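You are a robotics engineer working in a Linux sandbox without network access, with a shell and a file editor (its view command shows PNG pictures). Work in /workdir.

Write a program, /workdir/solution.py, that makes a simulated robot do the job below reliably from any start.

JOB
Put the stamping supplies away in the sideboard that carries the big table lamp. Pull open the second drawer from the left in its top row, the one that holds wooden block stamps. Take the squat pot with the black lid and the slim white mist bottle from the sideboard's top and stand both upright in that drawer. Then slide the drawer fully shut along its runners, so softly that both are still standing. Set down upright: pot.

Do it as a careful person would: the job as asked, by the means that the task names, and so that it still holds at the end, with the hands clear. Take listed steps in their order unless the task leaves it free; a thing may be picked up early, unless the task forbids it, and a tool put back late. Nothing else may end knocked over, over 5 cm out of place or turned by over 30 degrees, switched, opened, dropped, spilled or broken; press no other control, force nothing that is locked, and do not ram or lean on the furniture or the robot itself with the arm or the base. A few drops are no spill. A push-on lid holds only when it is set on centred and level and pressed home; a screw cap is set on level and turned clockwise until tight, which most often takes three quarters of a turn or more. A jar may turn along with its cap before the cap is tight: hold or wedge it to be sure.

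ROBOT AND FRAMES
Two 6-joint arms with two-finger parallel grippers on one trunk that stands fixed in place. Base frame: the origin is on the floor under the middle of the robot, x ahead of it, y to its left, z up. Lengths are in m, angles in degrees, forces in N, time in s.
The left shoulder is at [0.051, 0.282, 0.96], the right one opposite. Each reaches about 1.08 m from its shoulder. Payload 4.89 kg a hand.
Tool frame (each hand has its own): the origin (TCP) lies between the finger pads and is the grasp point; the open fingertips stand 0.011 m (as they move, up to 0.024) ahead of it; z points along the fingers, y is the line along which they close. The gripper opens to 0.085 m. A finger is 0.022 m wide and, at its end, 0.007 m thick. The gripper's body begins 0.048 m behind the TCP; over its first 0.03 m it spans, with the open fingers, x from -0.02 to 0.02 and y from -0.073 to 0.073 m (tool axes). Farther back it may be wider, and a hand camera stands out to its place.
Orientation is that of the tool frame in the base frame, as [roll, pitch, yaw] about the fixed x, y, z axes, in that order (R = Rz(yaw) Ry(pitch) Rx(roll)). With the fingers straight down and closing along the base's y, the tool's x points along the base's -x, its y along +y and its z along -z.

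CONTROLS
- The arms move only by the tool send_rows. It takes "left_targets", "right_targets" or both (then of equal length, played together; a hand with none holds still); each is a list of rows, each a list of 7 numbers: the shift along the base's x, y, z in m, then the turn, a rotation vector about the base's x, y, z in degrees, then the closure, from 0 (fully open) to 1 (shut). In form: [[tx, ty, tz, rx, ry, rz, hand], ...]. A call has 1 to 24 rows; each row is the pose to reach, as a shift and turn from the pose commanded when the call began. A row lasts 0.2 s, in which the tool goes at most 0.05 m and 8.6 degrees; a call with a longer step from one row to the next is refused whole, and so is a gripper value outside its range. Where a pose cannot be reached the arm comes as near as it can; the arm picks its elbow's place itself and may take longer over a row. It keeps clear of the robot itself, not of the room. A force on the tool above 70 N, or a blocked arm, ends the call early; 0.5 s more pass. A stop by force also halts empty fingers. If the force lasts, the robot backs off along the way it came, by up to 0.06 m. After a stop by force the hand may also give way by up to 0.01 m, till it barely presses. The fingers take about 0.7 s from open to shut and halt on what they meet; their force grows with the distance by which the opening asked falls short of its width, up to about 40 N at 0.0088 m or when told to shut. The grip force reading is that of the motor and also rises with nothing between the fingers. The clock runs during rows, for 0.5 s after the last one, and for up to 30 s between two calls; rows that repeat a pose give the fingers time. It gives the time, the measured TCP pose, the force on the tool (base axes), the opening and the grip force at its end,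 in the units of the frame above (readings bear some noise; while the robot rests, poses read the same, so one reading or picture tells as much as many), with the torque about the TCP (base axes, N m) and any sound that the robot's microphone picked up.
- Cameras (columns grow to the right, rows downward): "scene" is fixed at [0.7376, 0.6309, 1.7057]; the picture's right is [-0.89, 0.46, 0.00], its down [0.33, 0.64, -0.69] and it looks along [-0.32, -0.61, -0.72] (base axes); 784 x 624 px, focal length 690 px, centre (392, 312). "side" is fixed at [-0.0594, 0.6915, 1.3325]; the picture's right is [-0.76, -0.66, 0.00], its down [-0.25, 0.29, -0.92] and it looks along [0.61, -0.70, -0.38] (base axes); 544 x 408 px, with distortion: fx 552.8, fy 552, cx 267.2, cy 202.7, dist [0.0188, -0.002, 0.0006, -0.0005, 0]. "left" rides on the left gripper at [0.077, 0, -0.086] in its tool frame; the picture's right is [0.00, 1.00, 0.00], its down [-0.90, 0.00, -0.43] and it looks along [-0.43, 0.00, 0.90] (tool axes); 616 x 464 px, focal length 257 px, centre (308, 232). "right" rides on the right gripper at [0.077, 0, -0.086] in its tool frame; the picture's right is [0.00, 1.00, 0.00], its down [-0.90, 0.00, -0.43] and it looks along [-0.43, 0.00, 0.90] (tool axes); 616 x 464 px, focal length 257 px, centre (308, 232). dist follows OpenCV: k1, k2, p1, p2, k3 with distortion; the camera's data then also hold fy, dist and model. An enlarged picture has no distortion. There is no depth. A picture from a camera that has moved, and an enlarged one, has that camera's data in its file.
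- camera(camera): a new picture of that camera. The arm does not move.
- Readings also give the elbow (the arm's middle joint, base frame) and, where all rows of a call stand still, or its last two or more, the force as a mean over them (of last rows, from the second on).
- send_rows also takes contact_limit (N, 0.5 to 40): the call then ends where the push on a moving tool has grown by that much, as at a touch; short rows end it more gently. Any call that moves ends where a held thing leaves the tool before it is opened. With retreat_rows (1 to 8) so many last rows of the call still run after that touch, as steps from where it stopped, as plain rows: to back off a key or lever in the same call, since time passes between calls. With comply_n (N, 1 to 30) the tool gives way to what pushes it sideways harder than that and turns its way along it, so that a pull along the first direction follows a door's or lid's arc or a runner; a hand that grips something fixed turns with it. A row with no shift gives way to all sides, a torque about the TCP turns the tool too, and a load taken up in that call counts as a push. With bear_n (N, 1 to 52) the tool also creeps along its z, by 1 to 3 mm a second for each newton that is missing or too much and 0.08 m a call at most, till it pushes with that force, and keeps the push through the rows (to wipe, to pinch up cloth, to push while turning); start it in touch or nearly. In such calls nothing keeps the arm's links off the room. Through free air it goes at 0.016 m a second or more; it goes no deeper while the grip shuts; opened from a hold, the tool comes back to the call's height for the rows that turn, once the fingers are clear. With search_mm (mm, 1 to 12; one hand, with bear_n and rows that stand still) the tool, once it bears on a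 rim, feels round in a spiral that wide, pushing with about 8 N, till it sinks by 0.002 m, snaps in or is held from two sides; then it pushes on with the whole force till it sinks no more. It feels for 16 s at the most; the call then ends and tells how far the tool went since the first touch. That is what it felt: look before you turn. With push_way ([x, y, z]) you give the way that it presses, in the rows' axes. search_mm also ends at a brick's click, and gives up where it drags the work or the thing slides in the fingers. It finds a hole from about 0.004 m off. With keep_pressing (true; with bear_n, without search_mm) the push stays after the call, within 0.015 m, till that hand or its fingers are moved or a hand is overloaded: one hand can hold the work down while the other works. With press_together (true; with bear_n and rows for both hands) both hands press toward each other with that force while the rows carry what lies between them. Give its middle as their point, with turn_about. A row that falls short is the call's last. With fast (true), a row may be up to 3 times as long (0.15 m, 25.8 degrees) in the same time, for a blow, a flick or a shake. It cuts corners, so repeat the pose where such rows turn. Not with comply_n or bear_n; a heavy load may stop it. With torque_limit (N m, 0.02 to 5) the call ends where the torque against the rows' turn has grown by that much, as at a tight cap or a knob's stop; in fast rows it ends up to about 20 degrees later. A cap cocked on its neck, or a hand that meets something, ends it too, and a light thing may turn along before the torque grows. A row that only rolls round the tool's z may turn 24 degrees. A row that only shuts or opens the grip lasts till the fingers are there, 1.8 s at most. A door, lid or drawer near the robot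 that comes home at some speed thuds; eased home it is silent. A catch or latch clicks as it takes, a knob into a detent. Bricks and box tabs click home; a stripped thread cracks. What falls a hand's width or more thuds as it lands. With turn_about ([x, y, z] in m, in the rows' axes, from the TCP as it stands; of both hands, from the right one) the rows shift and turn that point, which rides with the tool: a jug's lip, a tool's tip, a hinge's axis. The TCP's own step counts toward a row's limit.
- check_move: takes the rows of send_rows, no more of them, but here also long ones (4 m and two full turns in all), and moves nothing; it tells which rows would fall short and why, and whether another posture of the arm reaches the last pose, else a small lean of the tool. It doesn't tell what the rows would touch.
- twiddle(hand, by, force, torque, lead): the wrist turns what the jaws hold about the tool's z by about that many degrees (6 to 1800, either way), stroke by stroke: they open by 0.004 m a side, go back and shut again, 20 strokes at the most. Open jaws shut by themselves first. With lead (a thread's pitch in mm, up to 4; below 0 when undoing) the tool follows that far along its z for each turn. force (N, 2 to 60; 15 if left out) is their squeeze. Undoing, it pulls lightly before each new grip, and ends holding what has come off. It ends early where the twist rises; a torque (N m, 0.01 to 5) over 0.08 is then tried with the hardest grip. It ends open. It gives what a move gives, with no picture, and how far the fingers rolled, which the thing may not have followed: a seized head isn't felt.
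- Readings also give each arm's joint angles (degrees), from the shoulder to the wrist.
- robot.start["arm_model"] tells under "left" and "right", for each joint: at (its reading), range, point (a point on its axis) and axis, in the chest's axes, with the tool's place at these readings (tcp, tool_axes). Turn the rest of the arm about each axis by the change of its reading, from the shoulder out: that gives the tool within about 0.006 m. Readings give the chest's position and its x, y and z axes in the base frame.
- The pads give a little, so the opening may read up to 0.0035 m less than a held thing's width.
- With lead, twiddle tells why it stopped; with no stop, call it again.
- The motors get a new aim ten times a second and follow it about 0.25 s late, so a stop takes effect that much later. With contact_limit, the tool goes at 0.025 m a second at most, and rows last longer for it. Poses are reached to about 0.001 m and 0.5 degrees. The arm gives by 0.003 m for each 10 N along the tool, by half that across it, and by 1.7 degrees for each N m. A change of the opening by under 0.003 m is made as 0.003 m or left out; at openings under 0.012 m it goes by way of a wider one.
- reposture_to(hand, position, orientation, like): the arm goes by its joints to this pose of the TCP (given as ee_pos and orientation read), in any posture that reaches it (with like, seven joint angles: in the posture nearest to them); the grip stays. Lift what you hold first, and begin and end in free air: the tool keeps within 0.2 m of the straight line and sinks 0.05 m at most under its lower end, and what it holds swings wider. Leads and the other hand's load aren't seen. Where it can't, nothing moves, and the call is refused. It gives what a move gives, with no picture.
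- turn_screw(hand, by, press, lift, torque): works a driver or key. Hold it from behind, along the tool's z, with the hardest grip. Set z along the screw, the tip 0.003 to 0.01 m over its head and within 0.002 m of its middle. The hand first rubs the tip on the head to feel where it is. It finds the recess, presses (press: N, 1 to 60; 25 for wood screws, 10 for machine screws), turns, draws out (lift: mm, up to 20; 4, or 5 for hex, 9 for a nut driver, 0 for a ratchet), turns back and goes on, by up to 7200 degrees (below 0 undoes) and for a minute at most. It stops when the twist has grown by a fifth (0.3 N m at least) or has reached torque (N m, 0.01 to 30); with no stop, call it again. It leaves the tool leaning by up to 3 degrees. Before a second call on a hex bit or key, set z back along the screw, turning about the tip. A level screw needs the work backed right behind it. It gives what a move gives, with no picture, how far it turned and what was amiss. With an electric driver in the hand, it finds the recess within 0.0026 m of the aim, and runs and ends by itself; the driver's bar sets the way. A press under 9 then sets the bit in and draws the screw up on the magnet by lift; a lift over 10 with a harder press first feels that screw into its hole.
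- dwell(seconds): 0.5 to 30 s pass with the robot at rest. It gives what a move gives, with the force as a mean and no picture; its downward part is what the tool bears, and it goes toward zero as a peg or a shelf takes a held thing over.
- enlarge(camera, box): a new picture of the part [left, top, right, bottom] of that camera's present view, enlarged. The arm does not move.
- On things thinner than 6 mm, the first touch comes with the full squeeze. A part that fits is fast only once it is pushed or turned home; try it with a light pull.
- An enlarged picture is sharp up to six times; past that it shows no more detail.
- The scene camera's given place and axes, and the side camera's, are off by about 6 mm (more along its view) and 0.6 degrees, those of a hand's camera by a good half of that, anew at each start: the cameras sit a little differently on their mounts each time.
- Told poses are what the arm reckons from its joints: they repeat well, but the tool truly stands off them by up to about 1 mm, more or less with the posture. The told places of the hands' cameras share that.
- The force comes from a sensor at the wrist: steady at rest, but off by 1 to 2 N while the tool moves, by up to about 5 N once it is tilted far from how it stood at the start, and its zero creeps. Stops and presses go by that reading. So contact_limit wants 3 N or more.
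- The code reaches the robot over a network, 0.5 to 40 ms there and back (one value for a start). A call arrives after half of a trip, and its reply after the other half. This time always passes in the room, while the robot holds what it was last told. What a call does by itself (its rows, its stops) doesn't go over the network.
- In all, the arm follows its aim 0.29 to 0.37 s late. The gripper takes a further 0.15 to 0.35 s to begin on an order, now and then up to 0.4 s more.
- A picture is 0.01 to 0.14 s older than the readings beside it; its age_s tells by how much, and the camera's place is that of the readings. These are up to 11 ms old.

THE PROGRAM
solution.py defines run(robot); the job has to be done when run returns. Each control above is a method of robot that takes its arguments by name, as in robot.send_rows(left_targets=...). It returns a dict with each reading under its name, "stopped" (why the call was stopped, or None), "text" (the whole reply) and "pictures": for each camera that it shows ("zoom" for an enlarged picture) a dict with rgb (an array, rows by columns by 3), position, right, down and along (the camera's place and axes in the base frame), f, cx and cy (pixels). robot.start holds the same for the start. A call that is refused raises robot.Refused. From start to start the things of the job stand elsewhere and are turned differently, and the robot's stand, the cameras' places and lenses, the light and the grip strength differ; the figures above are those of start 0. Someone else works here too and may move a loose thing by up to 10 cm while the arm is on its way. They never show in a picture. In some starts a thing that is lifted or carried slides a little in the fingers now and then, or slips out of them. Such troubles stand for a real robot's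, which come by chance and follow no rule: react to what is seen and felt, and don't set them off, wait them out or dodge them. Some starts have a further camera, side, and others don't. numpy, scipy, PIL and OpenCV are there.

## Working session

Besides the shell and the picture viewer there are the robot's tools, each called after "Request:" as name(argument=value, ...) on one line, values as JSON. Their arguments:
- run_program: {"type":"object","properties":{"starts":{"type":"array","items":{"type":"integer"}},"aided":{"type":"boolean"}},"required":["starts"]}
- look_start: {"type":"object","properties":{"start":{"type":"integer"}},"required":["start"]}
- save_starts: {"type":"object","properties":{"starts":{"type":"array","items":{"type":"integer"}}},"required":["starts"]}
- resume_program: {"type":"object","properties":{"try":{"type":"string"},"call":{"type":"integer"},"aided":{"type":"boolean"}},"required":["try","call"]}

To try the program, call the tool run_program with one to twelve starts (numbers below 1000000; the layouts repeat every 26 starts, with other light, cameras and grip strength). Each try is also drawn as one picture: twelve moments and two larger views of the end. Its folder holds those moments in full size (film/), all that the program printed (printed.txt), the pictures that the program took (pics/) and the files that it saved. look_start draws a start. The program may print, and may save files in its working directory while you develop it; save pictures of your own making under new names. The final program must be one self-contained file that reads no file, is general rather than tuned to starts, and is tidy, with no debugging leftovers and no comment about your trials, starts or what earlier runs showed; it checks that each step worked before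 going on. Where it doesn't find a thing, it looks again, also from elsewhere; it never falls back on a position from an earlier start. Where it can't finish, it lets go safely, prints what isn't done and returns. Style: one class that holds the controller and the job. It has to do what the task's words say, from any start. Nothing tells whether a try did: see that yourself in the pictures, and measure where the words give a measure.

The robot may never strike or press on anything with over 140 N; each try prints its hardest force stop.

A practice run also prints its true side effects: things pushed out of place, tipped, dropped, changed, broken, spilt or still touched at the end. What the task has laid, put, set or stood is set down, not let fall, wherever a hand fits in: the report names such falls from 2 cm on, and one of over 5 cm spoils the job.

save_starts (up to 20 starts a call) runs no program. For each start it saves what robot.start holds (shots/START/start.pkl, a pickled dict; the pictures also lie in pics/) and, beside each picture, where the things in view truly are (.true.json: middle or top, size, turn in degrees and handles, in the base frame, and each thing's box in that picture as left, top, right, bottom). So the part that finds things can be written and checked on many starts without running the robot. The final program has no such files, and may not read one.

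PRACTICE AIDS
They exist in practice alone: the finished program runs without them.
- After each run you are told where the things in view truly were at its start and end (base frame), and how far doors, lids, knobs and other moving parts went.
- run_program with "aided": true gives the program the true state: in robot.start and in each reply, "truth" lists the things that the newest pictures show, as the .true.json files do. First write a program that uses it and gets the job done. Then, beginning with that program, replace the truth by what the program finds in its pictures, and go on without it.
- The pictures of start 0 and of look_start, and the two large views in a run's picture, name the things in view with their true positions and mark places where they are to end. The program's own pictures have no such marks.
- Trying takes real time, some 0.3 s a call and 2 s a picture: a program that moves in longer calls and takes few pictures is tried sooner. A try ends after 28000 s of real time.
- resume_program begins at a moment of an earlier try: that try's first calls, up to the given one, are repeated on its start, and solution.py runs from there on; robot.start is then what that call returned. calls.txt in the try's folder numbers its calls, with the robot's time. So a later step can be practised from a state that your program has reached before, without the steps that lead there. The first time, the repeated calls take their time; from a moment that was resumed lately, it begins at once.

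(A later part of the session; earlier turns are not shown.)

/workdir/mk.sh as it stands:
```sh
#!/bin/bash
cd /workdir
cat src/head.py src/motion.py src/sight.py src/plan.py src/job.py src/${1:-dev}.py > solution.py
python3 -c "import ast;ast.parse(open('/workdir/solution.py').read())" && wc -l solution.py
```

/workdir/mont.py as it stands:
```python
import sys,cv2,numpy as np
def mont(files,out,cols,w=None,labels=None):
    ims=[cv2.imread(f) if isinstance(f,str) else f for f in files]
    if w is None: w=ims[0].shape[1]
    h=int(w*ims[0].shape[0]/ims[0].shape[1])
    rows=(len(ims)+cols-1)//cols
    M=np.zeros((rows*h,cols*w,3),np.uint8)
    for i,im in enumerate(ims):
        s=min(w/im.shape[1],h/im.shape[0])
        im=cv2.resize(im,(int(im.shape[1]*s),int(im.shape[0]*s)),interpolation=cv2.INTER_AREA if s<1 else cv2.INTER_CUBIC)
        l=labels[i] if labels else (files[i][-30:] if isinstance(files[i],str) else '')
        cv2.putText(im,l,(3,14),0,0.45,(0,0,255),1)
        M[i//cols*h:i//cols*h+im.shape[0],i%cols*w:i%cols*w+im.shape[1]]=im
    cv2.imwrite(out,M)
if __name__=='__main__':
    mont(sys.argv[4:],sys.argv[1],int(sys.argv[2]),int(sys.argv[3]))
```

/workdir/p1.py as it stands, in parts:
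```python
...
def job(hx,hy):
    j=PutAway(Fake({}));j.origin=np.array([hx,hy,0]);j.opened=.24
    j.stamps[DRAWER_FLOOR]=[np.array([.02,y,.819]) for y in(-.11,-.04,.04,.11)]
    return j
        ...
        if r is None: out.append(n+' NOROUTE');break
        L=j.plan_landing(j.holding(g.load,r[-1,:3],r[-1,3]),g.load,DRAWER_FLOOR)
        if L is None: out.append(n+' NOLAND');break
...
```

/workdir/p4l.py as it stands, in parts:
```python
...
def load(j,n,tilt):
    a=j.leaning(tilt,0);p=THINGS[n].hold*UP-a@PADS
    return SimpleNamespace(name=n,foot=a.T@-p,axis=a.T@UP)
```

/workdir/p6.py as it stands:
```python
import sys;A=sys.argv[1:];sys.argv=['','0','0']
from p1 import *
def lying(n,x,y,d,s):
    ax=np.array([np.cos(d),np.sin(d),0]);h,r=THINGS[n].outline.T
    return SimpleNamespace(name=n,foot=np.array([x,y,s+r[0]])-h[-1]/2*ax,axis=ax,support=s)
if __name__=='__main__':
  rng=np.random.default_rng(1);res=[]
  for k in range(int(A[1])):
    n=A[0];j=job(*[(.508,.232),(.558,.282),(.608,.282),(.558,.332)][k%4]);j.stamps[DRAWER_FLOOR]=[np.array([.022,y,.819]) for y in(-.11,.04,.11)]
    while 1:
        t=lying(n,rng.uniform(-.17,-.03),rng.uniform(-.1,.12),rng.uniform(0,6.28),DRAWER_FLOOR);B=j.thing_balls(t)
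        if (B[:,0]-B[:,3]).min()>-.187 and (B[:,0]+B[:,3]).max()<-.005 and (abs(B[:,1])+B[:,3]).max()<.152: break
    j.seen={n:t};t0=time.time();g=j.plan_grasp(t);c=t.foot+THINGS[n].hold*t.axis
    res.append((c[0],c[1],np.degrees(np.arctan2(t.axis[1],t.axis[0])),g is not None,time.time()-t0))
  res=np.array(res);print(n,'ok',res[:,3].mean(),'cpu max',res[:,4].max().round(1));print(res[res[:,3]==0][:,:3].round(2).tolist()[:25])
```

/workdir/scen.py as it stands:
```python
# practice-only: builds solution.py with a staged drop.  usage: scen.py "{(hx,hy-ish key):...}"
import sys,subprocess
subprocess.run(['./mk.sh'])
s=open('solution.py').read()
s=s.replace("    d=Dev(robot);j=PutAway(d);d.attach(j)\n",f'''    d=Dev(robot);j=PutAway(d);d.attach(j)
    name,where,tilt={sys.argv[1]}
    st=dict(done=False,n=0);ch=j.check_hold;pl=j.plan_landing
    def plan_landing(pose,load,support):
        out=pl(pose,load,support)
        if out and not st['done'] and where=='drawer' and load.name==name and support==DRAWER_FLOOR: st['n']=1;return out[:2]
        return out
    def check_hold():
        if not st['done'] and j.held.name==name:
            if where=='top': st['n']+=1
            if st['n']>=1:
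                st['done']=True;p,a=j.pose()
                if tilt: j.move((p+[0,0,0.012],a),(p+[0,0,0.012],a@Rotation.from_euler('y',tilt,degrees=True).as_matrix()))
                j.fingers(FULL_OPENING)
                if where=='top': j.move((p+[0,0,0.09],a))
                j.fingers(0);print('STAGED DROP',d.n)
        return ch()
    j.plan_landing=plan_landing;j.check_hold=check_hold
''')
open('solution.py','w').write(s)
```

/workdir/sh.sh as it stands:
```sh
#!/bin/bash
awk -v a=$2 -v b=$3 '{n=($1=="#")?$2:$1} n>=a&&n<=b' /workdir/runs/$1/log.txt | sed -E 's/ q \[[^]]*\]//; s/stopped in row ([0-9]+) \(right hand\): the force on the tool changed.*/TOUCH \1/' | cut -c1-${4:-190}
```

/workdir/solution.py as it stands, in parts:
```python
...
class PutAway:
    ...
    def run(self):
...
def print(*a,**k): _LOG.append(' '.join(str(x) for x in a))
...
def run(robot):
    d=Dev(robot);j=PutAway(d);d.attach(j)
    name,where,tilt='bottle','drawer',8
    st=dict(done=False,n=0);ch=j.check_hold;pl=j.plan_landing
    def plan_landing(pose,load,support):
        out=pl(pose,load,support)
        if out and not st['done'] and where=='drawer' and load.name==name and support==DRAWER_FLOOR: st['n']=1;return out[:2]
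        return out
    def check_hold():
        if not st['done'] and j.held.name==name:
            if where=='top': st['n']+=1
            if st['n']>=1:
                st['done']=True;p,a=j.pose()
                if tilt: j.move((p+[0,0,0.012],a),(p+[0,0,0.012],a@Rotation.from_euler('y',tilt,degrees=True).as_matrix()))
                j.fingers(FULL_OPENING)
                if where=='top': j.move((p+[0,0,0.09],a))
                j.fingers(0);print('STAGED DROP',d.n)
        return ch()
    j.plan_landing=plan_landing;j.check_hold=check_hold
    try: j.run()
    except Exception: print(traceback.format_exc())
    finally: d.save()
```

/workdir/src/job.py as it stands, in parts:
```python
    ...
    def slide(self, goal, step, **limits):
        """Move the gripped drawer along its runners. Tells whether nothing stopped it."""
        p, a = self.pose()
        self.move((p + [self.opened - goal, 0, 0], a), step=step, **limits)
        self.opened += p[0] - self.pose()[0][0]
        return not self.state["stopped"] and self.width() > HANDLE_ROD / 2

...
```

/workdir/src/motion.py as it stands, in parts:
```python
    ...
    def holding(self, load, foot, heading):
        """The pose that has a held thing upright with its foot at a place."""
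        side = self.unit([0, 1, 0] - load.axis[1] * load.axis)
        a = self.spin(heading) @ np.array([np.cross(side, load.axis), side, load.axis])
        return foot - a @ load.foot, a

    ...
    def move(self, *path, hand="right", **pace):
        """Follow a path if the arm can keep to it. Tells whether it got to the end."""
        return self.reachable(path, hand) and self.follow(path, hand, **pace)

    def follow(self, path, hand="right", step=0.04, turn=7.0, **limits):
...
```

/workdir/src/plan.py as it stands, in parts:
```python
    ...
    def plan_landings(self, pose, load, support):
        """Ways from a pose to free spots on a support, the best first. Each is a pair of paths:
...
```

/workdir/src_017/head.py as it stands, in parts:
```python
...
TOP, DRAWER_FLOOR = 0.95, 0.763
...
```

```bash
cd /workdir && python3 - <<'E'
def sub(f,a,b):
    s=open(f).read();assert s.count(a)==1,(f,a,s.count(a));open(f,'w').write(s.replace(a,b))
sub('src/job.py',"self.move((p + [self.opened - goal, 0, 0], a), step=step, **limits)","self.follow([(p + [self.opened - goal, 0, 0], a)], step=step, **limits)")
sub('scen.py',"pl=j.plan_landing\n","pl=j.plan_landings\n")
sub('scen.py',"""        if out and not st['done'] and where=='drawer' and load.name==name and support==DRAWER_FLOOR: st['n']=1;return out[:2]
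""","""        if not st['done'] and where=='drawer' and load.name==name and support==DRAWER_FLOOR: st['n']=1;return [(o[0][:2],o[1]) for o in [next(out)]]
""")
sub('scen.py',"j.plan_landing=plan_landing","j.plan_landings=plan_landing")
sub('p1.py',"L=j.plan_landing(j.holding(g.load,r[-1,:3],r[-1,3]),g.load,DRAWER_FLOOR)","L=next(j.plan_landings(j.holding(g.load,r[-1,:3],r[-1,3]),g.load,DRAWER_FLOOR),[None])[0]")
E
nproc; (python3 p6.py bottle 60 &  python3 p6.py pot 60 & python3 p1.py 5 60 > /tmp/p1.txt; wait); grep -c NO /tmp/p1.txt; grep NO /tmp/p1.txt
```

```text
2
pot ok 0.7166666666666667 cpu max 6.0
[[-0.12, 0.07, 109.09], [-0.1, -0.07, -135.66], [-0.15, 0.08, -114.14], [-0.13, -0.1, -127.66], [-0.05, 0.1, -122.39], [-0.05, -0.08, -62.98], [-0.15, -0.02, 113.97], [-0.05, 0.04, -68.45], [-0.16, -0.04, -85.41], [-0.15, -0.06, 102.12], [-0.03, -0.01, 106.23], [-0.14, -0.02, 83.44], [-0.04, -0.1, 109.21], [-0.12, 0.07, 9.53], [-0.11, 0.08, -142.26], [-0.13, 0.07, 90.41], [-0.15, 0.01, 51.81]]
bottle ok 0.65 cpu max 5.9
[[-0.14, -0.04, -90.01], [-0.1, -0.07, -135.66], [-0.15, 0.08, -114.14], [-0.14, 0.04, -70.33], [-0.14, 0.07, 76.16], [-0.06, -0.08, -62.98], [-0.15, -0.02, 113.97], [-0.03, -0.05, 92.43], [-0.16, -0.04, -85.41], [-0.15, -0.06, 102.12], [-0.03, 0.07, -75.34], [-0.14, -0.02, 83.44], [-0.12, 0.01, 6.02], [-0.12, 0.07, 9.53], [-0.11, 0.08, -142.26], [-0.13, 0.07, 90.41], [-0.12, -0.1, 29.45], [-0.07, -0.09, 59.8], [-0.12, -0.08, -129.71], [-0.14, 0.07, 99.97], [-0.04, 0.01, 109.27]]
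1
[0.61 0.28] [[0.37, -0.41], [0.33, -0.67]] pot NOLAND 0.3s
```

```bash
cd /workdir && cat dg.sh && python3 scen.py "'bottle','drawer',8"
```

```text
#!/bin/bash
for d in /workdir/runs/$1*; do r=$(basename $d); n=$(grep STAGED $d/log.txt | awk '{print $3}'); echo == $r $n; /workdir/sh.sh $r ${n:-0} 999 ${2:-200} | grep -v "^# [0-9]* t.* w [0-9.]* *$" | grep -v "note_stamps\|survey\|deliver\|plan_route\|see_handle\|track \[\|see_hold\|TOUCH\|take_handle" | sed -E 's/ +/ /g' | uniq -f1 | head -${3:-40}; done
1058 solution.py
```

Request:
run_program(starts=[26], aided=true)

```text
start 26: the program ran to its end; ended at 205 s after 181 calls; force stops 0; side effects: mister tipped; mister was dropped, not set down; picture: runs/018_start26/film.png
truly, at the start (base frame, m): lamp sideboard second upper drawer middle [0.76, 0.282, 0.813], slid to 0.0 (shut 0.0, open 0.26); primer pot middle [0.667, -0.353, 0.984], turned -145.0 degrees; ink mist bottle middle [0.728, -0.453, 1.017], turned -138.0 degrees; table lamp middle [0.84, 0.255, 1.162], turned -90.0 degrees
truly, at the end (base frame, m): lamp sideboard second upper drawer middle [0.52, 0.282, 0.813], slid to 0.24 (shut 0.0, open 0.26); primer pot middle [0.668, -0.027, 0.984], turned -69.0 degrees; lamp sideboard second upper drawer top [0.56, 0.282, 0.763], turned -90.0 degrees; ink mist bottle middle [0.563, 0.3, 0.784], turned -153.0 degrees; digit 1 key middle [0.773, -0.678, 1.019], slid to -0.0 (shut 0.0, open 0.009); letter q key middle [0.752, -0.689, 1.01], slid to -0.0 (shut 0.0, open 0.009); letter a key middle [0.731, -0.7, 1.001], slid to -0.0 (shut 0.0, open 0.009); digit 2 key middle [0.773, -0.7, 1.019], slid to -0.0 (shut 0.0, open 0.009); letter w key middle [0.752,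 -0.711, 1.01], slid to -0.0 (shut 0.0, open 0.009); letter z key middle [0.71, -0.711, 0.992], slid to -0.0 (shut 0.0, open 0.009); letter s key middle [0.731, -0.723, 1.001], slid to -0.0 (shut 0.0, open 0.009); digit 3 key middle [0.773, -0.723, 1.019], slid to -0.0 (shut 0.0, open 0.009); letter e key middle [0.752, -0.734, 1.01], slid to -0.0 (shut 0.0, open 0.009); letter x key middle [0.71, -0.734, 0.992], slid to -0.0 (shut 0.0, open 0.009); letter d key middle [0.731, -0.745, 1.001], slid to -0.0 (shut 0.0, open 0.009); digit 4 key middle [0.773, -0.745, 1.019], slid to -0.0 (shut 0.0, open 0.009)
truly, parts that move: lamp sideboard second upper drawer slides from 0 (shut) to 260 (open) mm: 0 at the start, 0 to 240.1 on the way, 240 at the end; table lamp switch turns from -12 (shut) to 12 (open) degrees: -12 at the start, -12 to -12 on the way, -12 at the end; lamp sideboard second lower drawer slides from 0 (shut) to 260 (open) mm: 0 at the start, 0 to 0 on the way, 0 at the end; lamp sideboard third upper drawer slides from 0 (shut) to 260 (open) mm: 0 at the start, 0 to 0 on the way, 0 at the end; lamp sideboard first upper drawer slides from 0 (shut) to 260 (open) mm: 0 at the start, 0 to 0 on the way, 0 at the end; digit 1 key slides from 0 (shut) to 9 (open) mm: -0 at the start, -0 to -0 on the way, -0 at the end; letter q key slides from 0 (shut) to 9 (open) mm: -0 at the start, -0 to -0 on the way, -0 at the end; letter a key slides from 0 (shut) to 9 (open) mm: -0 at the start, -0 to -0 on the way, -0 at the end
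Not done: stand the pot and the bottle in the drawer; shut the drawer
```

```bash
cd /workdir && ./dg.sh 018 200 70; grep -h " check " runs/018*/log.txt | cut -c1-250 | head
```

```text
== 018_start26 128
 128 bring False 
 132 let_go False 
 136 recognise bottle [-0.078 0.077 0.783] up 0.0 mark 0.97 err [-0. 0. -1.] tilt 89; pot [-0.107 0.1 0.763] up 1.0 mark 0.92 err [-0. -1. 0.] tilt 0; 
 136 plan_grasp None 
 139 recognise bottle [-0.078 0.077 0.783] up 0.0 mark 0.97 err [-0. 0. -1.] tilt 89; pot [-0.107 0.1 0.763] up 1.0 mark 0.92 err [-0. -1. 0.] tilt 0; 
 142 plan_grasp pot heading 105 tilt 22 open 0.085 
 142 plan_grasp None 
 161 pick True 
 165 bring True 
 173 let_go True 
 174 recognise bottle [-0.078 0.077 0.783] up 0.0 mark 0.97 err [-0. 0. -1.] tilt 89; pot [ 0.059 -0.309 0.95 ] up 1.0 mark 0.88 err [-1. -0. 0.] tilt 0; 
 174 plan_grasp None 
 178 recognise bottle [-0.078 0.077 0.783] up 0.0 mark 0.97 err [-0. 0. -1.] tilt 89; pot [ 0.058 -0.312 0.95 ] up 1.0 mark 0.89 err [-2. -3. 0.] tilt 0; 
 181 plan_grasp None 
 181 stow_things False 
```

View /workdir/runs/018_start26/film.png

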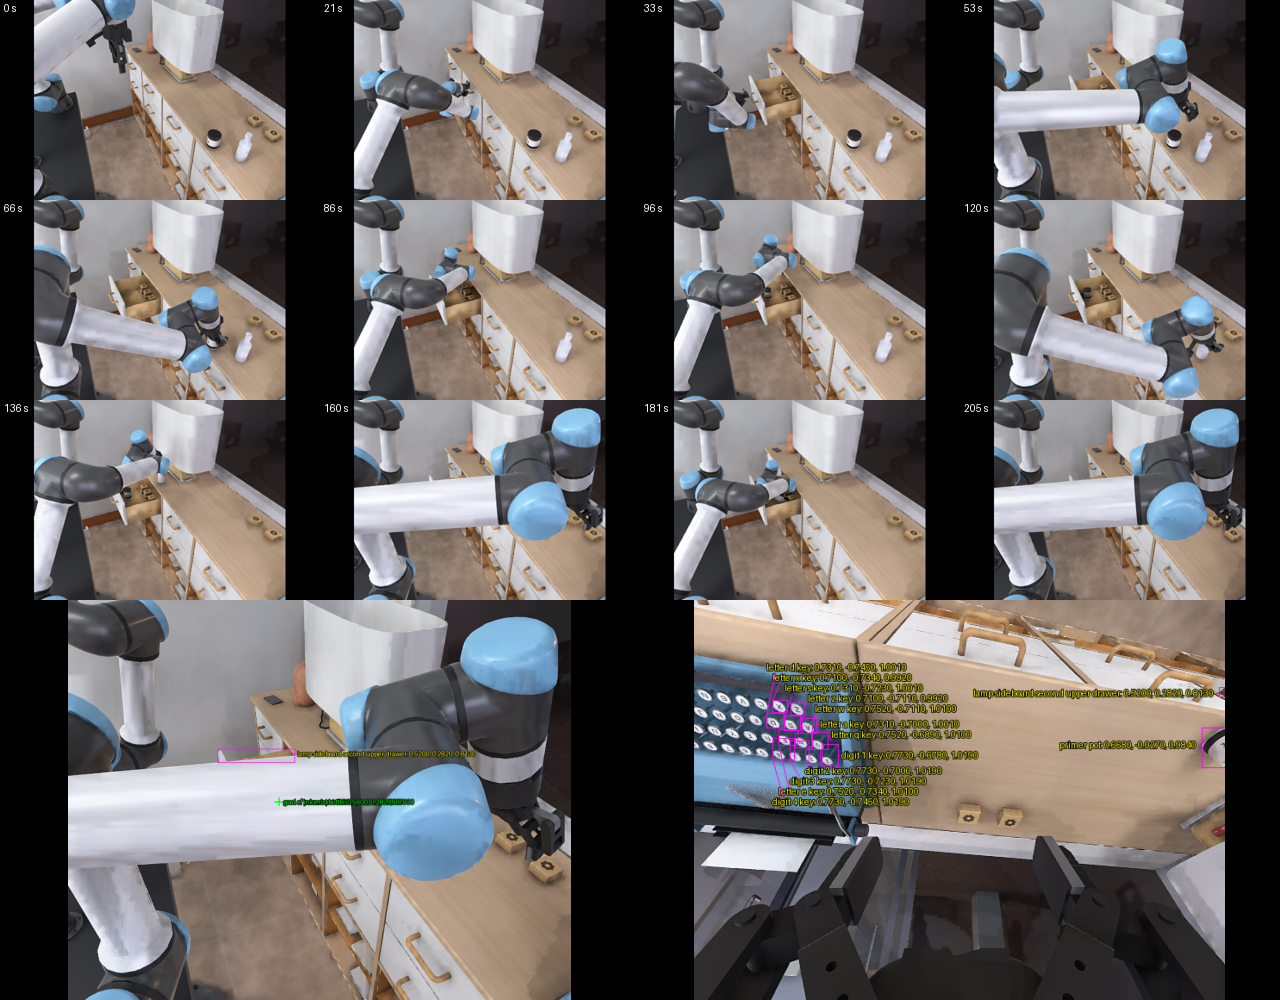

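```bash
cd /workdir && sed -n 155,163p runs/017_start26/calls.txt | cut -c1-160; cat > res.py <<'E'
# practice-only: builds solution.py that restores a logged job state, then runs CODE.  usage: res.py RUN n "code"
import sys,subprocess,pickle,base64
subprocess.run(['./mk.sh'])
L=pickle.load(open(f'runs/{sys.argv[1]}/log.pkl','rb'))
e=[e for e in L if e['n']<=int(sys.argv[2]) and 'job' in e][-1]
print(e['n'],e['where'],{k:v for k,v in e['job'].items() if k in('closure','opened','held','placed')},list(e['job']['seen']))
s=open('solution.py').read()
s=s.replace("    try: j.run()\n",f"    import base64;j.__dict__.update(pickle.loads(base64.b64decode({base64.b64encode(pickle.dumps(e['job']))!r})))\n    try:\n        {sys.argv[3]}\n")
open('solution.py','w').write(s)
E
python3 res.py 017_start26 159 "t=j.seen.pop('bottle');p,a=j.pose();j.closure['right']=1.;j.held=SimpleNamespace(name='bottle',foot=a.T@(t.foot-p),axis=a.T@t.axis);j.deliver(t);j.stow_things() and print(j.shut_drawer())"
```

```text
155 211.2 s camera
156 213.7 s send_rows
157 213.7 s camera
158 215.3 s send_rows
159 217.8 s send_rows
160 223.5 s send_rows
161 225.6 s send_rows
162 230.4 s send_rows
163 230.4 s camera
1058 solution.py
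157 ['stow_things', 'pick'] {'closure': {'left': 0.0, 'right': 0.0}, 'opened': np.float64(0.24068941403825753), 'held': None, 'placed': {'pot'}} ['bottle', 'pot']
```

Request:
resume_program(try="017_start26", call=159, aided=true)

```text
start 26: the program ran to its end; ended at 322 s after 78 calls; force stops 0; side effects: mister was dropped, not set down; ink mist bottle was let fall 18 cm into its place; picture: runs/019_start26/film.png
truly, at the start (base frame, m): lamp sideboard second upper drawer middle [0.76, 0.282, 0.813], slid to 0.0 (shut 0.0, open 0.26); primer pot middle [0.667, -0.353, 0.984], turned -145.0 degrees; ink mist bottle middle [0.728, -0.453, 1.017], turned -138.0 degrees; table lamp middle [0.84, 0.255, 1.162], turned -90.0 degrees
truly, at the end (base frame, m): lamp sideboard second upper drawer middle [0.76, 0.282, 0.813], slid to 0.0 (shut 0.0, open 0.26); primer pot middle [0.743, 0.382, 0.797], turned -54.0 degrees; ink mist bottle middle [0.741, 0.309, 0.83], turned 78.0 degrees; table lamp switch middle [0.839, 0.129, 1.01], turned to -12.0 degrees (shut -12.0, open 12.0); table lamp middle [0.84, 0.255, 1.162], turned -90.0 degrees; lamp sideboard third upper drawer middle [0.76, -0.081, 0.813], slid to 0.0 (shut 0.0, open 0.26); table lamp cord middle [0.82, 0.447, 0.964]; lamp sideboard second lower drawer middle [0.76, 0.282, 0.635], slid to 0.0 (shut 0.0, open 0.26)
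truly, parts that move: lamp sideboard second upper drawer slides from 0 (shut) to 260 (open) mm: 0 at the start, 0 to 240.4 on the way, 0 at the end; table lamp switch turns from -12 (shut) to 12 (open) degrees: -12 at the start, -12 to -12 on the way, -12 at the end; lamp sideboard second lower drawer slides from 0 (shut) to 260 (open) mm: 0 at the start, 0 to 0 on the way, 0 at the end; lamp sideboard third upper drawer slides from 0 (shut) to 260 (open) mm: 0 at the start, 0 to 0 on the way, 0 at the end; lamp sideboard first upper drawer slides from 0 (shut) to 260 (open) mm: 0 at the start, 0 to 0 on the way, 0 at the end; digit 1 key slides from 0 (shut) to 9 (open) mm: -0 at the start, -0 to -0 on the way, -0 at the end; letter q key slides from 0 (shut) to 9 (open) mm: -0 at the start, -0 to -0 on the way, -0 at the end; letter a key slides from 0 (shut) to 9 (open) mm: -0 at the start, -0 to -0 on the way, -0 at the end
True
```

```bash
cd /workdir && python3 scen.py "'pot','top',55"
```

```text
1058 solution.py
```

Request:
run_program(starts=[27,29], aided=true)

```text
start 27: the program ran to its end; ended at 283 s after 248 calls; force stops 0; side effects: gluepot s10 tipped; picture: runs/020_start27/film.png
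truly, at the start (base frame, m): lamp sideboard second upper drawer middle [0.76, 0.282, 0.813], slid to 0.0 (shut 0.0, open 0.26); primer pot middle [0.7, -0.571, 0.984], turned 89.0 degrees; ink mist bottle middle [0.873, -0.5, 1.017], turned -1.0 degrees
truly, at the end (base frame, m): lamp sideboard second upper drawer middle [0.76, 0.282, 0.813], slid to 0.0 (shut 0.0, open 0.26); primer pot middle [0.742, 0.308, 0.797], turned -73.0 degrees; ink mist bottle middle [0.742, 0.383, 0.83], turned 89.0 degrees; table lamp switch middle [0.839, 0.13, 1.01], turned to -12.0 degrees (shut -12.0, open 12.0); table lamp middle [0.84, 0.255, 1.162], turned -90.0 degrees; lamp sideboard third upper drawer middle [0.76, -0.08, 0.813], slid to 0.0 (shut 0.0, open 0.26); table lamp cord middle [0.82, 0.448, 0.964]; lamp sideboard second lower drawer middle [0.76, 0.282, 0.635], slid to 0.0 (shut 0.0, open 0.26)
truly, parts that move: lamp sideboard second upper drawer slides from 0 (shut) to 260 (open) mm: 0 at the start, 0 to 240.3 on the way, 0 at the end; lamp sideboard second lower drawer slides from 0 (shut) to 260 (open) mm: 0 at the start, 0 to 0 on the way, 0 at the end; lamp sideboard third upper drawer slides from 0 (shut) to 260 (open) mm: 0 at the start, 0 to 0 on the way, 0 at the end; lamp sideboard first upper drawer slides from 0 (shut) to 260 (open) mm: 0 at the start, 0 to 0 on the way, 0 at the end; table lamp switch turns from -12 (shut) to 12 (open) degrees: -12 at the start, -12 to -12 on the way, -12 at the end; digit 1 key slides from 0 (shut) to 9 (open) mm: -0 at the start, -0 to -0 on the way, -0 at the end; letter q key slides from 0 (shut) to 9 (open) mm: -0 at the start, -0 to -0 on the way, -0 at the end; letter a key slides from 0 (shut) to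 9 (open) mm: -0 at the start, -0 to -0 on the way, -0 at the end
The pot and the bottle stand in the drawer, and it is shut.

start 29: the program ran to its end; ended at 269 s after 234 calls; force stops 0; side effects: gluepot s10 tipped; picture: runs/020_start29/film.png
truly, at the start (base frame, m): lamp sideboard second upper drawer middle [0.66, 0.282, 0.813], slid to 0.0 (shut 0.0, open 0.26); primer pot middle [0.588, -0.439, 0.984], turned -39.0 degrees; ink mist bottle middle [0.704, -0.368, 1.017], turned -59.0 degrees; table lamp middle [0.74, 0.255, 1.162], turned -90.0 degrees
truly, at the end (base frame, m): lamp sideboard second upper drawer middle [0.66, 0.282, 0.813], slid to 0.0 (shut 0.0, open 0.26); primer pot middle [0.644, 0.309, 0.797], turned -90.0 degrees; ink mist bottle middle [0.654, 0.381, 0.83], turned 16.0 degrees; table lamp switch middle [0.739, 0.129, 1.01], turned to -12.0 degrees (shut -12.0, open 12.0); table lamp middle [0.74, 0.255, 1.162], turned -90.0 degrees; lamp sideboard third upper drawer middle [0.66, -0.081, 0.813], slid to 0.0 (shut 0.0, open 0.26); table lamp cord middle [0.72, 0.447, 0.964]; lamp sideboard second lower drawer middle [0.66, 0.282, 0.635], slid to 0.0 (shut 0.0, open 0.26)
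truly, parts that move: lamp sideboard second upper drawer slides from 0 (shut) to 260 (open) mm: 0 at the start, 0 to 239.7 on the way, 0 at the end; lamp sideboard second lower drawer slides from 0 (shut) to 260 (open) mm: 0 at the start, 0 to 0 on the way, 0 at the end; lamp sideboard third upper drawer slides from 0 (shut) to 260 (open) mm: 0 at the start, 0 to 0 on the way, 0 at the end; lamp sideboard first upper drawer slides from 0 (shut) to 260 (open) mm: 0 at the start, 0 to 0 on the way, 0 at the end; table lamp switch turns from -12 (shut) to 12 (open) degrees: -12 at the start, -12 to -12 on the way, -12 at the end; digit 1 key slides from 0 (shut) to 9 (open) mm: -0 at the start, -0 to -0 on the way, -0 at the end; letter q key slides from 0 (shut) to 9 (open) mm: -0 at the start, -0 to -0 on the way, -0 at the end; letter a key slides from 0 (shut) to 9 (open) mm: -0 at the start, -0 to -0 on the way, -0 at the end
The pot and the bottle stand in the drawer, and it is shut.
```

```bash
cd /workdir && ./dg.sh 020 220 26; python3 scen.py "'pot','drawer',30"
```

```text
== 020_start27 132
 132 carry False 
 132 bring False 
 136 let_go False 
 137 recognise bottle [-0.105 0.103 0.763] up 1.0 mark 0.96 err [-1. 1. 1.] tilt 0; pot [ 0.138 -0.727 0.975] up 0.0 mark 0.92 err [ 1. 2. -1.] tilt 90; 
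 137 plan_grasp pot heading -135 tilt 45 open 0.085 
 157 pick True 
 161 bring True 
 169 let_go True 
 170 recognise bottle [-0.105 0.103 0.763] up 1.0 mark 0.96 err [-1. 1. 1.] tilt 0; 
 174 recognise bottle [-0.105 0.103 0.763] up 1.0 mark 0.96 err [-1. 1. 1.] tilt 0; pot [ 0.115 -0.747 0.95 ] up 1.0 mark 0.85 err [-2. 2. 0.] tilt 180; 
 174 plan_grasp pot heading 45 tilt 22 open 0.085 
 192 pick True 
 213 carry True 
 216 bring True 
 224 let_go True 
 228 recognise bottle [-0.105 0.105 0.763] up 1.0 mark 0.94 err [-0. 3. 1.] tilt 0; pot [-0.106 0.027 0.763] up 1.0 mark 0.86 err [-1. 0. 0.] tilt 180; 
 228 stow_things True 
 233 gauge_drawer True 0.2412 0.81 
 246 gauge_drawer True -0.0007 0.93 
 248 shut_drawer True 
== 020_start29 109
 109 carry False 
 109 bring False 
 113 let_go False 
 114 recognise bottle [-0.091 0.103 0.763] up 1.0 mark 0.97 err [2. 4. 1.] tilt 0; pot [ 0.135 -0.726 0.975] up 0.0 mark 0.91 err [ 3. 1. -1.] tilt 90; 
 114 plan_grasp pot heading -168 tilt 45 open 0.085 
 114 travel False 
 114 pick False 
 115 recognise bottle [-0.091 0.103 0.763] up 1.0 mark 0.97 err [2. 4. 1.] tilt 0; pot [ 0.135 -0.726 0.975] up 0.0 mark 0.92 err [ 3. 1. -1.] tilt 90; 
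 115 plan_grasp pot heading -168 tilt 45 open 0.085 
 115 travel False 
 115 pick False 
 116 recognise bottle [-0.091 0.103 0.763] up 1.0 mark 0.97 err [2. 4. 1.] tilt 0; pot [ 0.135 -0.726 0.975] up 0.0 mark 0.92 err [ 3. 1. -1.] tilt 90; 
 116 plan_grasp pot heading -168 tilt 45 open 0.085 
 116 travel False 
 116 pick False 
 117 recognise bottle [-0.091 0.103 0.763] up 1.0 mark 0.97 err [2. 4. 1.] tilt 0; pot [ 0.135 -0.727 0.975] up 0.0 mark 0.92 err [ 3. 1. -1.] tilt 90; 
 117 plan_grasp pot heading -169 tilt 45 open 0.085 
 117 travel False 
 117 pick False 
 121 recognise bottle [-0.091 0.103 0.763] up 1.0 mark 0.97 err [2. 4. 1.] tilt 0; pot [ 0.135 -0.727 0.975] up 0.0 mark 0.88 err [ 3. 0. -1.] tilt 90; 
 124 plan_grasp pot heading -169 tilt 45 open 0.085 
 143 pick True 
 146 bring True 
 154 let_go True 
 155 recognise bottle [-0.091 0.103 0.763] up 1.0 mark 0.97 err [2. 4. 1.] tilt 0; 
 160 recognise bottle [-0.091 0.103 0.763] up 1.0 mark 0.97 err [2. 4. 1.] tilt 0; pot [ 0.108 -0.73 0.95 ] up 1.0 mark 0.86 err [ 0. -0. 0.] tilt 180; 
1058 solution.py
```

Request:
run_program(starts=[27,43], aided=true)

```text
start 27: the program ran to its end; ended at 152 s after 141 calls; force stops 0; side effects: gluepot s10 tipped; gluepot s10 was dropped, not set down; primer pot was let fall 23 cm into its place; picture: runs/021_start27/film.png
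truly, at the start (base frame, m): lamp sideboard second upper drawer middle [0.76, 0.282, 0.813], slid to 0.0 (shut 0.0, open 0.26); primer pot middle [0.7, -0.571, 0.984], turned 89.0 degrees; ink mist bottle middle [0.873, -0.5, 1.017], turned -1.0 degrees
truly, at the end (base frame, m): lamp sideboard second upper drawer middle [0.519, 0.282, 0.813], slid to 0.2404 (shut 0.0, open 0.26); primer pot middle [0.464, 0.322, 0.788], turned -164.0 degrees; lamp sideboard second upper drawer top [0.56, 0.282, 0.763], turned -90.0 degrees; ink mist bottle middle [0.502, 0.389, 0.83], turned 91.0 degrees; star block stamp middle [0.63, 0.32, 0.805], turned -90.0 degrees; fern block stamp middle [0.63, 0.24, 0.805], turned -90.0 degrees; star block stamp middle [0.63, 0.39, 0.805], turned -90.0 degrees; flower block stamp middle [0.63, 0.319, 0.777], turned -90.0 degrees; flower block stamp middle [0.628, 0.244, 0.777], turned -90.0 degrees; flower block stamp middle [0.63, 0.175, 0.805], turned -90.0 degrees; star block stamp middle [0.629, 0.39, 0.777], turned -94.0 degrees; flower block stamp middle [0.63, 0.175, 0.777], turned -90.0 degrees; table lamp middle [0.84, 0.255, 1.162], turned -90.0 degrees; table lamp cord middle [0.82, 0.448, 0.964]; table lamp plug middle [0.88, 0.5, 0.985], turned -90.0 degrees
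truly, parts that move: lamp sideboard second upper drawer slides from 0 (shut) to 260 (open) mm: 0 at the start, 0 to 240.5 on the way, 240.4 at the end; lamp sideboard second lower drawer slides from 0 (shut) to 260 (open) mm: 0 at the start, 0 to 0 on the way, 0 at the end; lamp sideboard third upper drawer slides from 0 (shut) to 260 (open) mm: 0 at the start, 0 to 0 on the way, 0 at the end; lamp sideboard first upper drawer slides from 0 (shut) to 260 (open) mm: 0 at the start, 0 to 0 on the way, 0 at the end; table lamp switch turns from -12 (shut) to 12 (open) degrees: -12 at the start, -12 to -12 on the way, -12 at the end; digit 1 key slides from 0 (shut) to 9 (open) mm: -0 at the start, -0 to -0 on the way, -0 at the end; letter q key slides from 0 (shut) to 9 (open) mm: -0 at the start, -0 to -0 on the way, -0 at the end; letter a key slides from 0 (shut) to 9 (open) mm: -0 at the start, -0 to -0 on the way, -0 at the end
Not done: stand the pot and the bottle in the drawer; shut the drawer

start 43: the program ran to its end; ended at 100 s after 93 calls; force stops 0; side effects: gluepot s10 tipped; gluepot s10 was dropped, not set down; primer pot was let fall 21 cm into its place; picture: runs/021_start43/film.png
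truly, at the start (base frame, m): lamp sideboard second upper drawer middle [0.71, 0.332, 0.813], slid to 0.0 (shut 0.0, open 0.26); primer pot middle [0.612, -0.193, 0.984], turned -94.0 degrees; ink mist bottle middle [0.784, -0.539, 1.017], turned -125.0 degrees; table lamp middle [0.79, 0.305, 1.162], turned -90.0 degrees; table lamp switch middle [0.789, 0.179, 1.01], turned to -12.0 degrees (shut -12.0, open 12.0); table lamp cord middle [0.77, 0.497, 0.964]
truly, at the end (base frame, m): lamp sideboard second upper drawer middle [0.47, 0.332, 0.813], slid to 0.2398 (shut 0.0, open 0.26); primer pot middle [0.517, 0.451, 0.788], turned -73.0 degrees; lamp sideboard second upper drawer top [0.51, 0.332, 0.763], turned -90.0 degrees; ink mist bottle middle [0.784, -0.539, 1.017], turned -125.0 degrees; digit 1 key middle [0.723, -0.628, 1.019], slid to -0.0 (shut 0.0, open 0.009); letter q key middle [0.702, -0.639, 1.01], slid to -0.0 (shut 0.0, open 0.009); letter a key middle [0.681, -0.65, 1.001], slid to -0.0 (shut 0.0, open 0.009); digit 2 key middle [0.723, -0.65, 1.019], slid to -0.0 (shut 0.0, open 0.009); letter w key middle [0.702, -0.661, 1.01], slid to -0.0 (shut 0.0, open 0.009); letter z key middle [0.66, -0.661, 0.992], slid to -0.0 (shut 0.0, open 0.009); letter s key middle [0.681, -0.673, 1.001], slid to -0.0 (shut 0.0, open 0.009); digit 3 key middle [0.723, -0.673, 1.019], slid to -0.0 (shut 0.0, open 0.009); letter e key middle [0.702, -0.684, 1.01], slid to -0.0 (shut 0.0, open 0.009); letter x key middle [0.66, -0.684, 0.992], slid to -0.0 (shut 0.0, open 0.009); letter d key middle [0.681, -0.695, 1.001], slid to -0.0 (shut 0.0, open 0.009); digit 4 key middle [0.723, -0.695, 1.019], slid to -0.0 (shut 0.0, open 0.009)
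truly, parts that move: lamp sideboard second upper drawer slides from 0 (shut) to 260 (open) mm: 0 at the start, 0 to 239.8 on the way, 239.8 at the end; table lamp switch turns from -12 (shut) to 12 (open) degrees: -12 at the start, -12 to -12 on the way, -12 at the end; lamp sideboard second lower drawer slides from 0 (shut) to 260 (open) mm: 0 at the start, 0 to 0 on the way, 0 at the end; lamp sideboard third upper drawer slides from 0 (shut) to 260 (open) mm: 0 at the start, 0 to 0 on the way, 0 at the end; lamp sideboard first upper drawer slides from 0 (shut) to 260 (open) mm: 0 at the start, 0 to 0 on the way, 0 at the end; digit 1 key slides from 0 (shut) to 9 (open) mm: -0 at the start, -0 to -0 on the way, -0 at the end; letter q key slides from 0 (shut) to 9 (open) mm: -0 at the start, -0 to -0 on the way, -0 at the end; letter a key slides from 0 (shut) to 9 (open) mm: -0 at the start, -0 to -0 on the way, -0 at the end
Not done: stand the pot and the bottle in the drawer; shut the drawer
```

```bash
cd /workdir && cat w2.py off.py; python3 - <<'E'
import pickle
for r in ['020_start27','020_start29','021_start27','021_start43']:
    L=pickle.load(open(f'runs/{r}/log.pkl','rb'))
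    print(r,[(e['n'],e['where'][-1] if e['where'] else '',round(e['T'].get('primer pot',{}).get('tilt',-1))) for e in L if e['n']>70 and e['T'].get('primer pot',{}).get('tilt',0)>5])
E
```

```text
from off import *
import sys
ims=[]
for e,h,j in frames(sys.argv[1]):
    if e['n'] in map(int,sys.argv[2:]):
        im=e['bgr'];cv2.putText(im,str(e['n']),(5,20),0,.7,(0,255,255),2);ims.append(im)
while len(ims)%2: ims.append(ims[0]*0)
cv2.imwrite('v/w2.png',np.vstack([np.hstack(ims[i:i+2]) for i in range(0,len(ims),2)]))
# offline harness: replays logged pictures into the class
import re,os,glob,time,pickle,copy,numpy as np,cv2
from mont import mont
from scipy.spatial.transform import Rotation as R
np.set_printoptions(precision=4,suppress=True,linewidth=200)
G={}
exec(''.join(open('/workdir/src/'+f+'.py').read() for f in os.environ.get('PARTS','head motion sight plan job').split()),G)
globals().update({k:v for k,v in G.items() if k[0]!='_'})
class Fake:
    def __init__(s,start): s.start=start
    def camera(s,camera): return {'pictures':{camera:s.pic}}
def runs(*pats): return [d.split('/')[-1] for p in pats for d in sorted(glob.glob(f'/workdir/runs/{p}*'),key=lambda s:(s.split('_')[0],int(s.split('start')[-1])))]
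def frames(run,where=None):
    L=pickle.load(open(f'/workdir/runs/{run}/log.pkl','rb'))
    for e in L[1:]:
        if where and not set(where)&set(e['where']): continue
        for h,p in e['pics'].items():
            if h=='zoom': continue
            p['rgb']=cv2.imdecode(p['rgb'],1)
            j=PutAway(Fake({}));j.__dict__.update(e['job']);j.state=e['state'];j.robot.pic=p
            e['bgr']=p['rgb'][:,:,::-1].copy()
            yield e,h,j
NAMES={'pot':'primer pot','bottle':'ink mist bottle'}
def centre(e,j,n):
    t=e['T'].get(NAMES[n]);return (j.axes.T@(np.array(t['centre'])-j.origin),t['tilt']) if t else (None,None)
def dots(j,v,im,P,c,s=1):
    for u in j.pixels(v,P).reshape(-1,2): cv2.circle(im,(int((u[0]+.5)*s),int((u[1]+.5)*s)),1,c,-1)
020_start27 [(137, 'stow_things', 90), (142, 'pick', 90), (145, 'pick', 90), (148, 'pick', 90), (151, 'pick', 90), (154, 'pick', 90), (161, 'see_hold', 179), (164, 'see_hold', 179), (170, 'stow_things', 180), (174, 'stow_things', 180), (177, 'pick', 180), (180, 'pick', 180), (183, 'pick', 180), (186, 'pick', 180), (189, 'pick', 180), (195, 'see_hold', 180), (198, 'see_hold', 180), (201, 'see_hold', 180), (204, 'see_hold', 180), (207, 'see_hold', 180), (210, 'see_hold', 180), (213, 'see_hold', 180), (216, 'see_hold', 180), (219, 'see_hold', 180), (228, 'stow_things', 180), (233, 'see_handle', 180), (246, 'see_handle', 180)]
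020_start29 [(114, 'stow_things', 90), (115, 'stow_things', 90), (116, 'stow_things', 90), (117, 'stow_things', 90), (121, 'survey', 90), (124, 'survey', 90), (128, 'pick', 90), (131, 'pick', 90), (134, 'pick', 90), (137, 'pick', 90), (140, 'pick', 90), (146, 'see_hold', 179), (149, 'see_hold', 180), (155, 'stow_things', 180), (160, 'stow_things', 180), (163, 'pick', 180), (166, 'pick', 180), (169, 'pick', 180), (172, 'pick', 180), (175, 'pick', 180), (181, 'see_hold', 180), (184, 'see_hold', 180), (187, 'see_hold', 180), (190, 'see_hold', 180), (193, 'see_hold', 180), (196, 'see_hold', 180), (199, 'see_hold', 180), (202, 'see_hold', 180), (205, 'see_hold', 180), (214, 'stow_things', 180), (219, 'see_handle', 180), (232, 'see_handle', 180)]
021_start27 []
021_start43 [(81, 'stow_things', 90), (84, 'survey', 90), (87, 'survey', 90), (90, 'survey', 90), (93, 'survey', 90)]
```

```bash
cd /workdir && python3 w2.py 020_start27 137 142 151 177 && cp v/w2.png v/a.png && python3 w2.py 020_start27 112 118 183 189 && cp v/w2.png v/b.png; grep -n "track\|plan_grasp" runs/020_start27/log.txt | cut -c1-120 | head -20; ./dg.sh 021 200 14
```

```text
33:  35 plan_grasp pot heading -0 tilt 22 open 0.066 
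35:  35 plan_grasp bottle heading 15 tilt 32 open 0.085 
38:   38 track [0.0021 0.0003 0.    ] bottle [ 0.267 -0.78   0.95 ] up 1.0 mark 0.79 err [1. 1. 1.] tilt 0; 
40:   41 track [0.0016 0.0006 0.    ] bottle [ 0.267 -0.78   0.95 ] up 1.0 mark 0.88 err [1. 1. 1.] tilt 0; 
42:   44 track [0.0013 0.0006 0.    ] bottle [ 0.263 -0.78   0.95 ] up 1.0 mark 0.88 err [-3.  1.  1.] tilt 0; 
44:   47 track [0.0016 0.0002 0.    ] bottle [ 0.264 -0.779  0.95 ] up 1.0 mark 0.82 err [-2.  2.  1.] tilt 0; 
79:  89 plan_grasp pot heading -0 tilt 22 open 0.066 
84:   94 track [-0.0008  0.0025  0.    ] pot [ 0.092 -0.852  0.95 ] up 1.0 mark 0.93 err [-1.  0.  0.] tilt 0; 
86:   97 track [-0.0008  0.0023  0.    ] pot [ 0.092 -0.852  0.95 ] up 1.0 mark 0.93 err [-1.  0.  0.] tilt 0; 
88:   100 track None pot [ 0.118 -0.802  0.95 ] up 1.0 mark 0.13 err [  8. -17.   0.] tilt 0; 
93:  105 plan_grasp pot heading 45 tilt 22 open 0.085 
97:   109 track [-0.001   0.0008  0.    ] pot [ 0.109 -0.783  0.95 ] up 1.0 mark 0.93 err [-1.  1.  0.] tilt 0; 
99:   112 track [-0.0013  0.0006  0.    ] pot [ 0.109 -0.783  0.95 ] up 1.0 mark 0.93 err [-1.  1.  0.] tilt 0; 
101:   115 track [-0.0008  0.0008  0.    ] pot [ 0.109 -0.783  0.95 ] up 1.0 mark 0.93 err [-1.  1.  0.] tilt 0; 
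103:   118 track [-0.0013  0.0005  0.    ] pot [ 0.109 -0.783  0.95 ] up 1.0 mark 0.94 err [-1.  1.  0.] tilt 0; 
105:   121 track [-0.0015  0.0006  0.    ] pot [ 0.112 -0.78   0.95 ] up 1.0 mark 0.94 err [1. 4. 0.] tilt 0; 
123:  137 plan_grasp pot heading -135 tilt 45 open 0.085 
127:   142 track [0.0014 0.0012 0.    ] pot [ 0.136 -0.729  0.975] up 0.0 mark 0.91 err [-1. -0. -1.] tilt 90; 
129:   145 track [0.0011 0.0014 0.    ] pot [ 0.136 -0.729  0.975] up 0.0 mark 0.92 err [-1. -0. -1.] tilt 90; 
131:   148 track [0.0012 0.0009 0.    ] pot [ 0.136 -0.729  0.975] up 0.0 mark 0.92 err [-1. -0. -1.] tilt 90; 
== 021_start27 139
 139 bring False 
# 140 check right hand would fall short: row 1 (row 1: joint 3 at its end (1 is at the shoulder); short by 0.016 m and 0.0 degrees; no clear posture reaches the last pose from here; it does with the t
# 141 check right hand would fall short: row 1 (row 1: joint 3 at its end (1 is at the shoulder); short by 0.016 m and 0.0 degrees; no clear posture reaches the last pose from here; it does with the t
 141 let_go False 
 141 travel False 
 141 stow_things False 
== 021_start43 73
 73 bring False 
 77 let_go False 
 81 recognise bottle [ 0.228 -0.872 0.95 ] up 1.0 mark 0.88 err [ 0. -1. 1.] tilt 0; pot [-0.007 0.13 0.788] up 0.0 mark 0.91 err [-1. 0. 0.] tilt 90; 
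 81 plan_grasp None 
 84 recognise pot [-0.007 0.13 0.788] up 0.0 mark 0.91 err [-1. 0. 0.] tilt 90; bottle [ 0.229 -0.872 0.95 ] up 1.0 mark 0.88 err [ 0. -2. 1.] tilt 0; 
 87 plan_grasp None 
 90 recognise pot [-0.007 0.13 0.788] up 0.0 mark 0.91 err [-1. 0. 0.] tilt 90; bottle [ 0.229 -0.872 0.95 ] up 1.0 mark 0.87 err [ 1. -2. 1.] tilt 0; 
 93 plan_grasp None 
 93 stow_things False 
```

View /workdir/v/a.png

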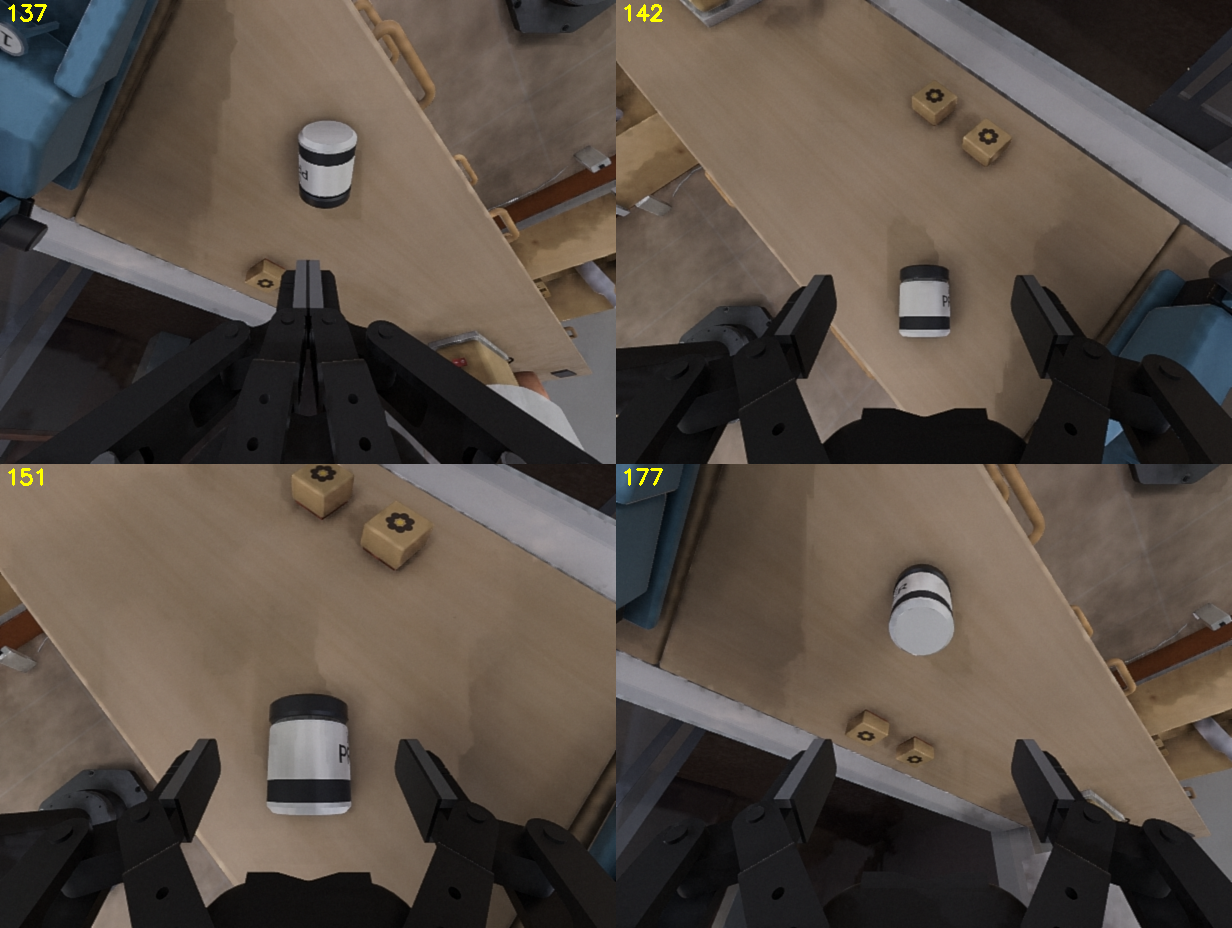

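```bash
cd /workdir && python3 res.py 017_start26 164 "j.closure['right']=1-.062/.085;w=j.way_out(j.pose(),TOP);print(j.pose()[1][:,2]);builtins.print(d.r.check_move(**j.rows([j.pose()]))['text'][:400],'|',d.r.check_move(**j.rows(w[1:2]))['text'][:400],'|',d.r.check_move(**j.rows(w[1:]))['text'][:400])"; grep -E "^# 1(3[4-9]|4[01])" runs/021_start27/log.txt | cut -c1-420
```

```text
1058 solution.py
163 ['stow_things', 'deliver', 'let_go', 'see_hold'] {'closure': {'left': 0.0, 'right': 1.0}, 'opened': np.float64(0.24068941403825753), 'held': namespace(name='bottle', foot=array([ 6.18192529e-02, -2.42374821e-18,  2.45644189e-02]), axis=array([-9.65925826e-01,  2.92498052e-17, -2.58819045e-01])), 'placed': {'pot'}} ['pot']
# 135 t 145.7 r 15 [-0.1044  0.0213  1.0084] F [0.8, -0.5, -1.0] w 0.054 q [44, 43, 0, 55, 109, 71, -59] 
# 137 t 148.4 r 10 [-0.1053  0.0207  1.0207] F [-0.3, -0.3, -0.8] w 0.054 q [51, 67, 0, 1, 64, 96, -53] 
# 138 t 149.9 r 1 [-0.1052  0.0207  1.0205] F [-0.5, 0.0, 0.5] w 0.0849 q [51, 67, 0, 1, 64, 96, -53] ['heard: thud']
# 139 t 151.8 r 1 [-0.1051  0.0207  1.0204] F [-0.4, -0.2, 0.3] w 0.0 q [51, 67, 0, 1, 64, 96, -53] 
# 140 check right hand would fall short: row 1 (row 1: joint 3 at its end (1 is at the shoulder); short by 0.016 m and 0.0 degrees; no clear posture reaches the last pose from here; it does with the tool turned b
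# 141 check right hand would fall short: row 1 (row 1: joint 3 at its end (1 is at the shoulder); short by 0.016 m and 0.0 degrees; no clear posture reaches the last pose from here; it does with the tool turned b
```

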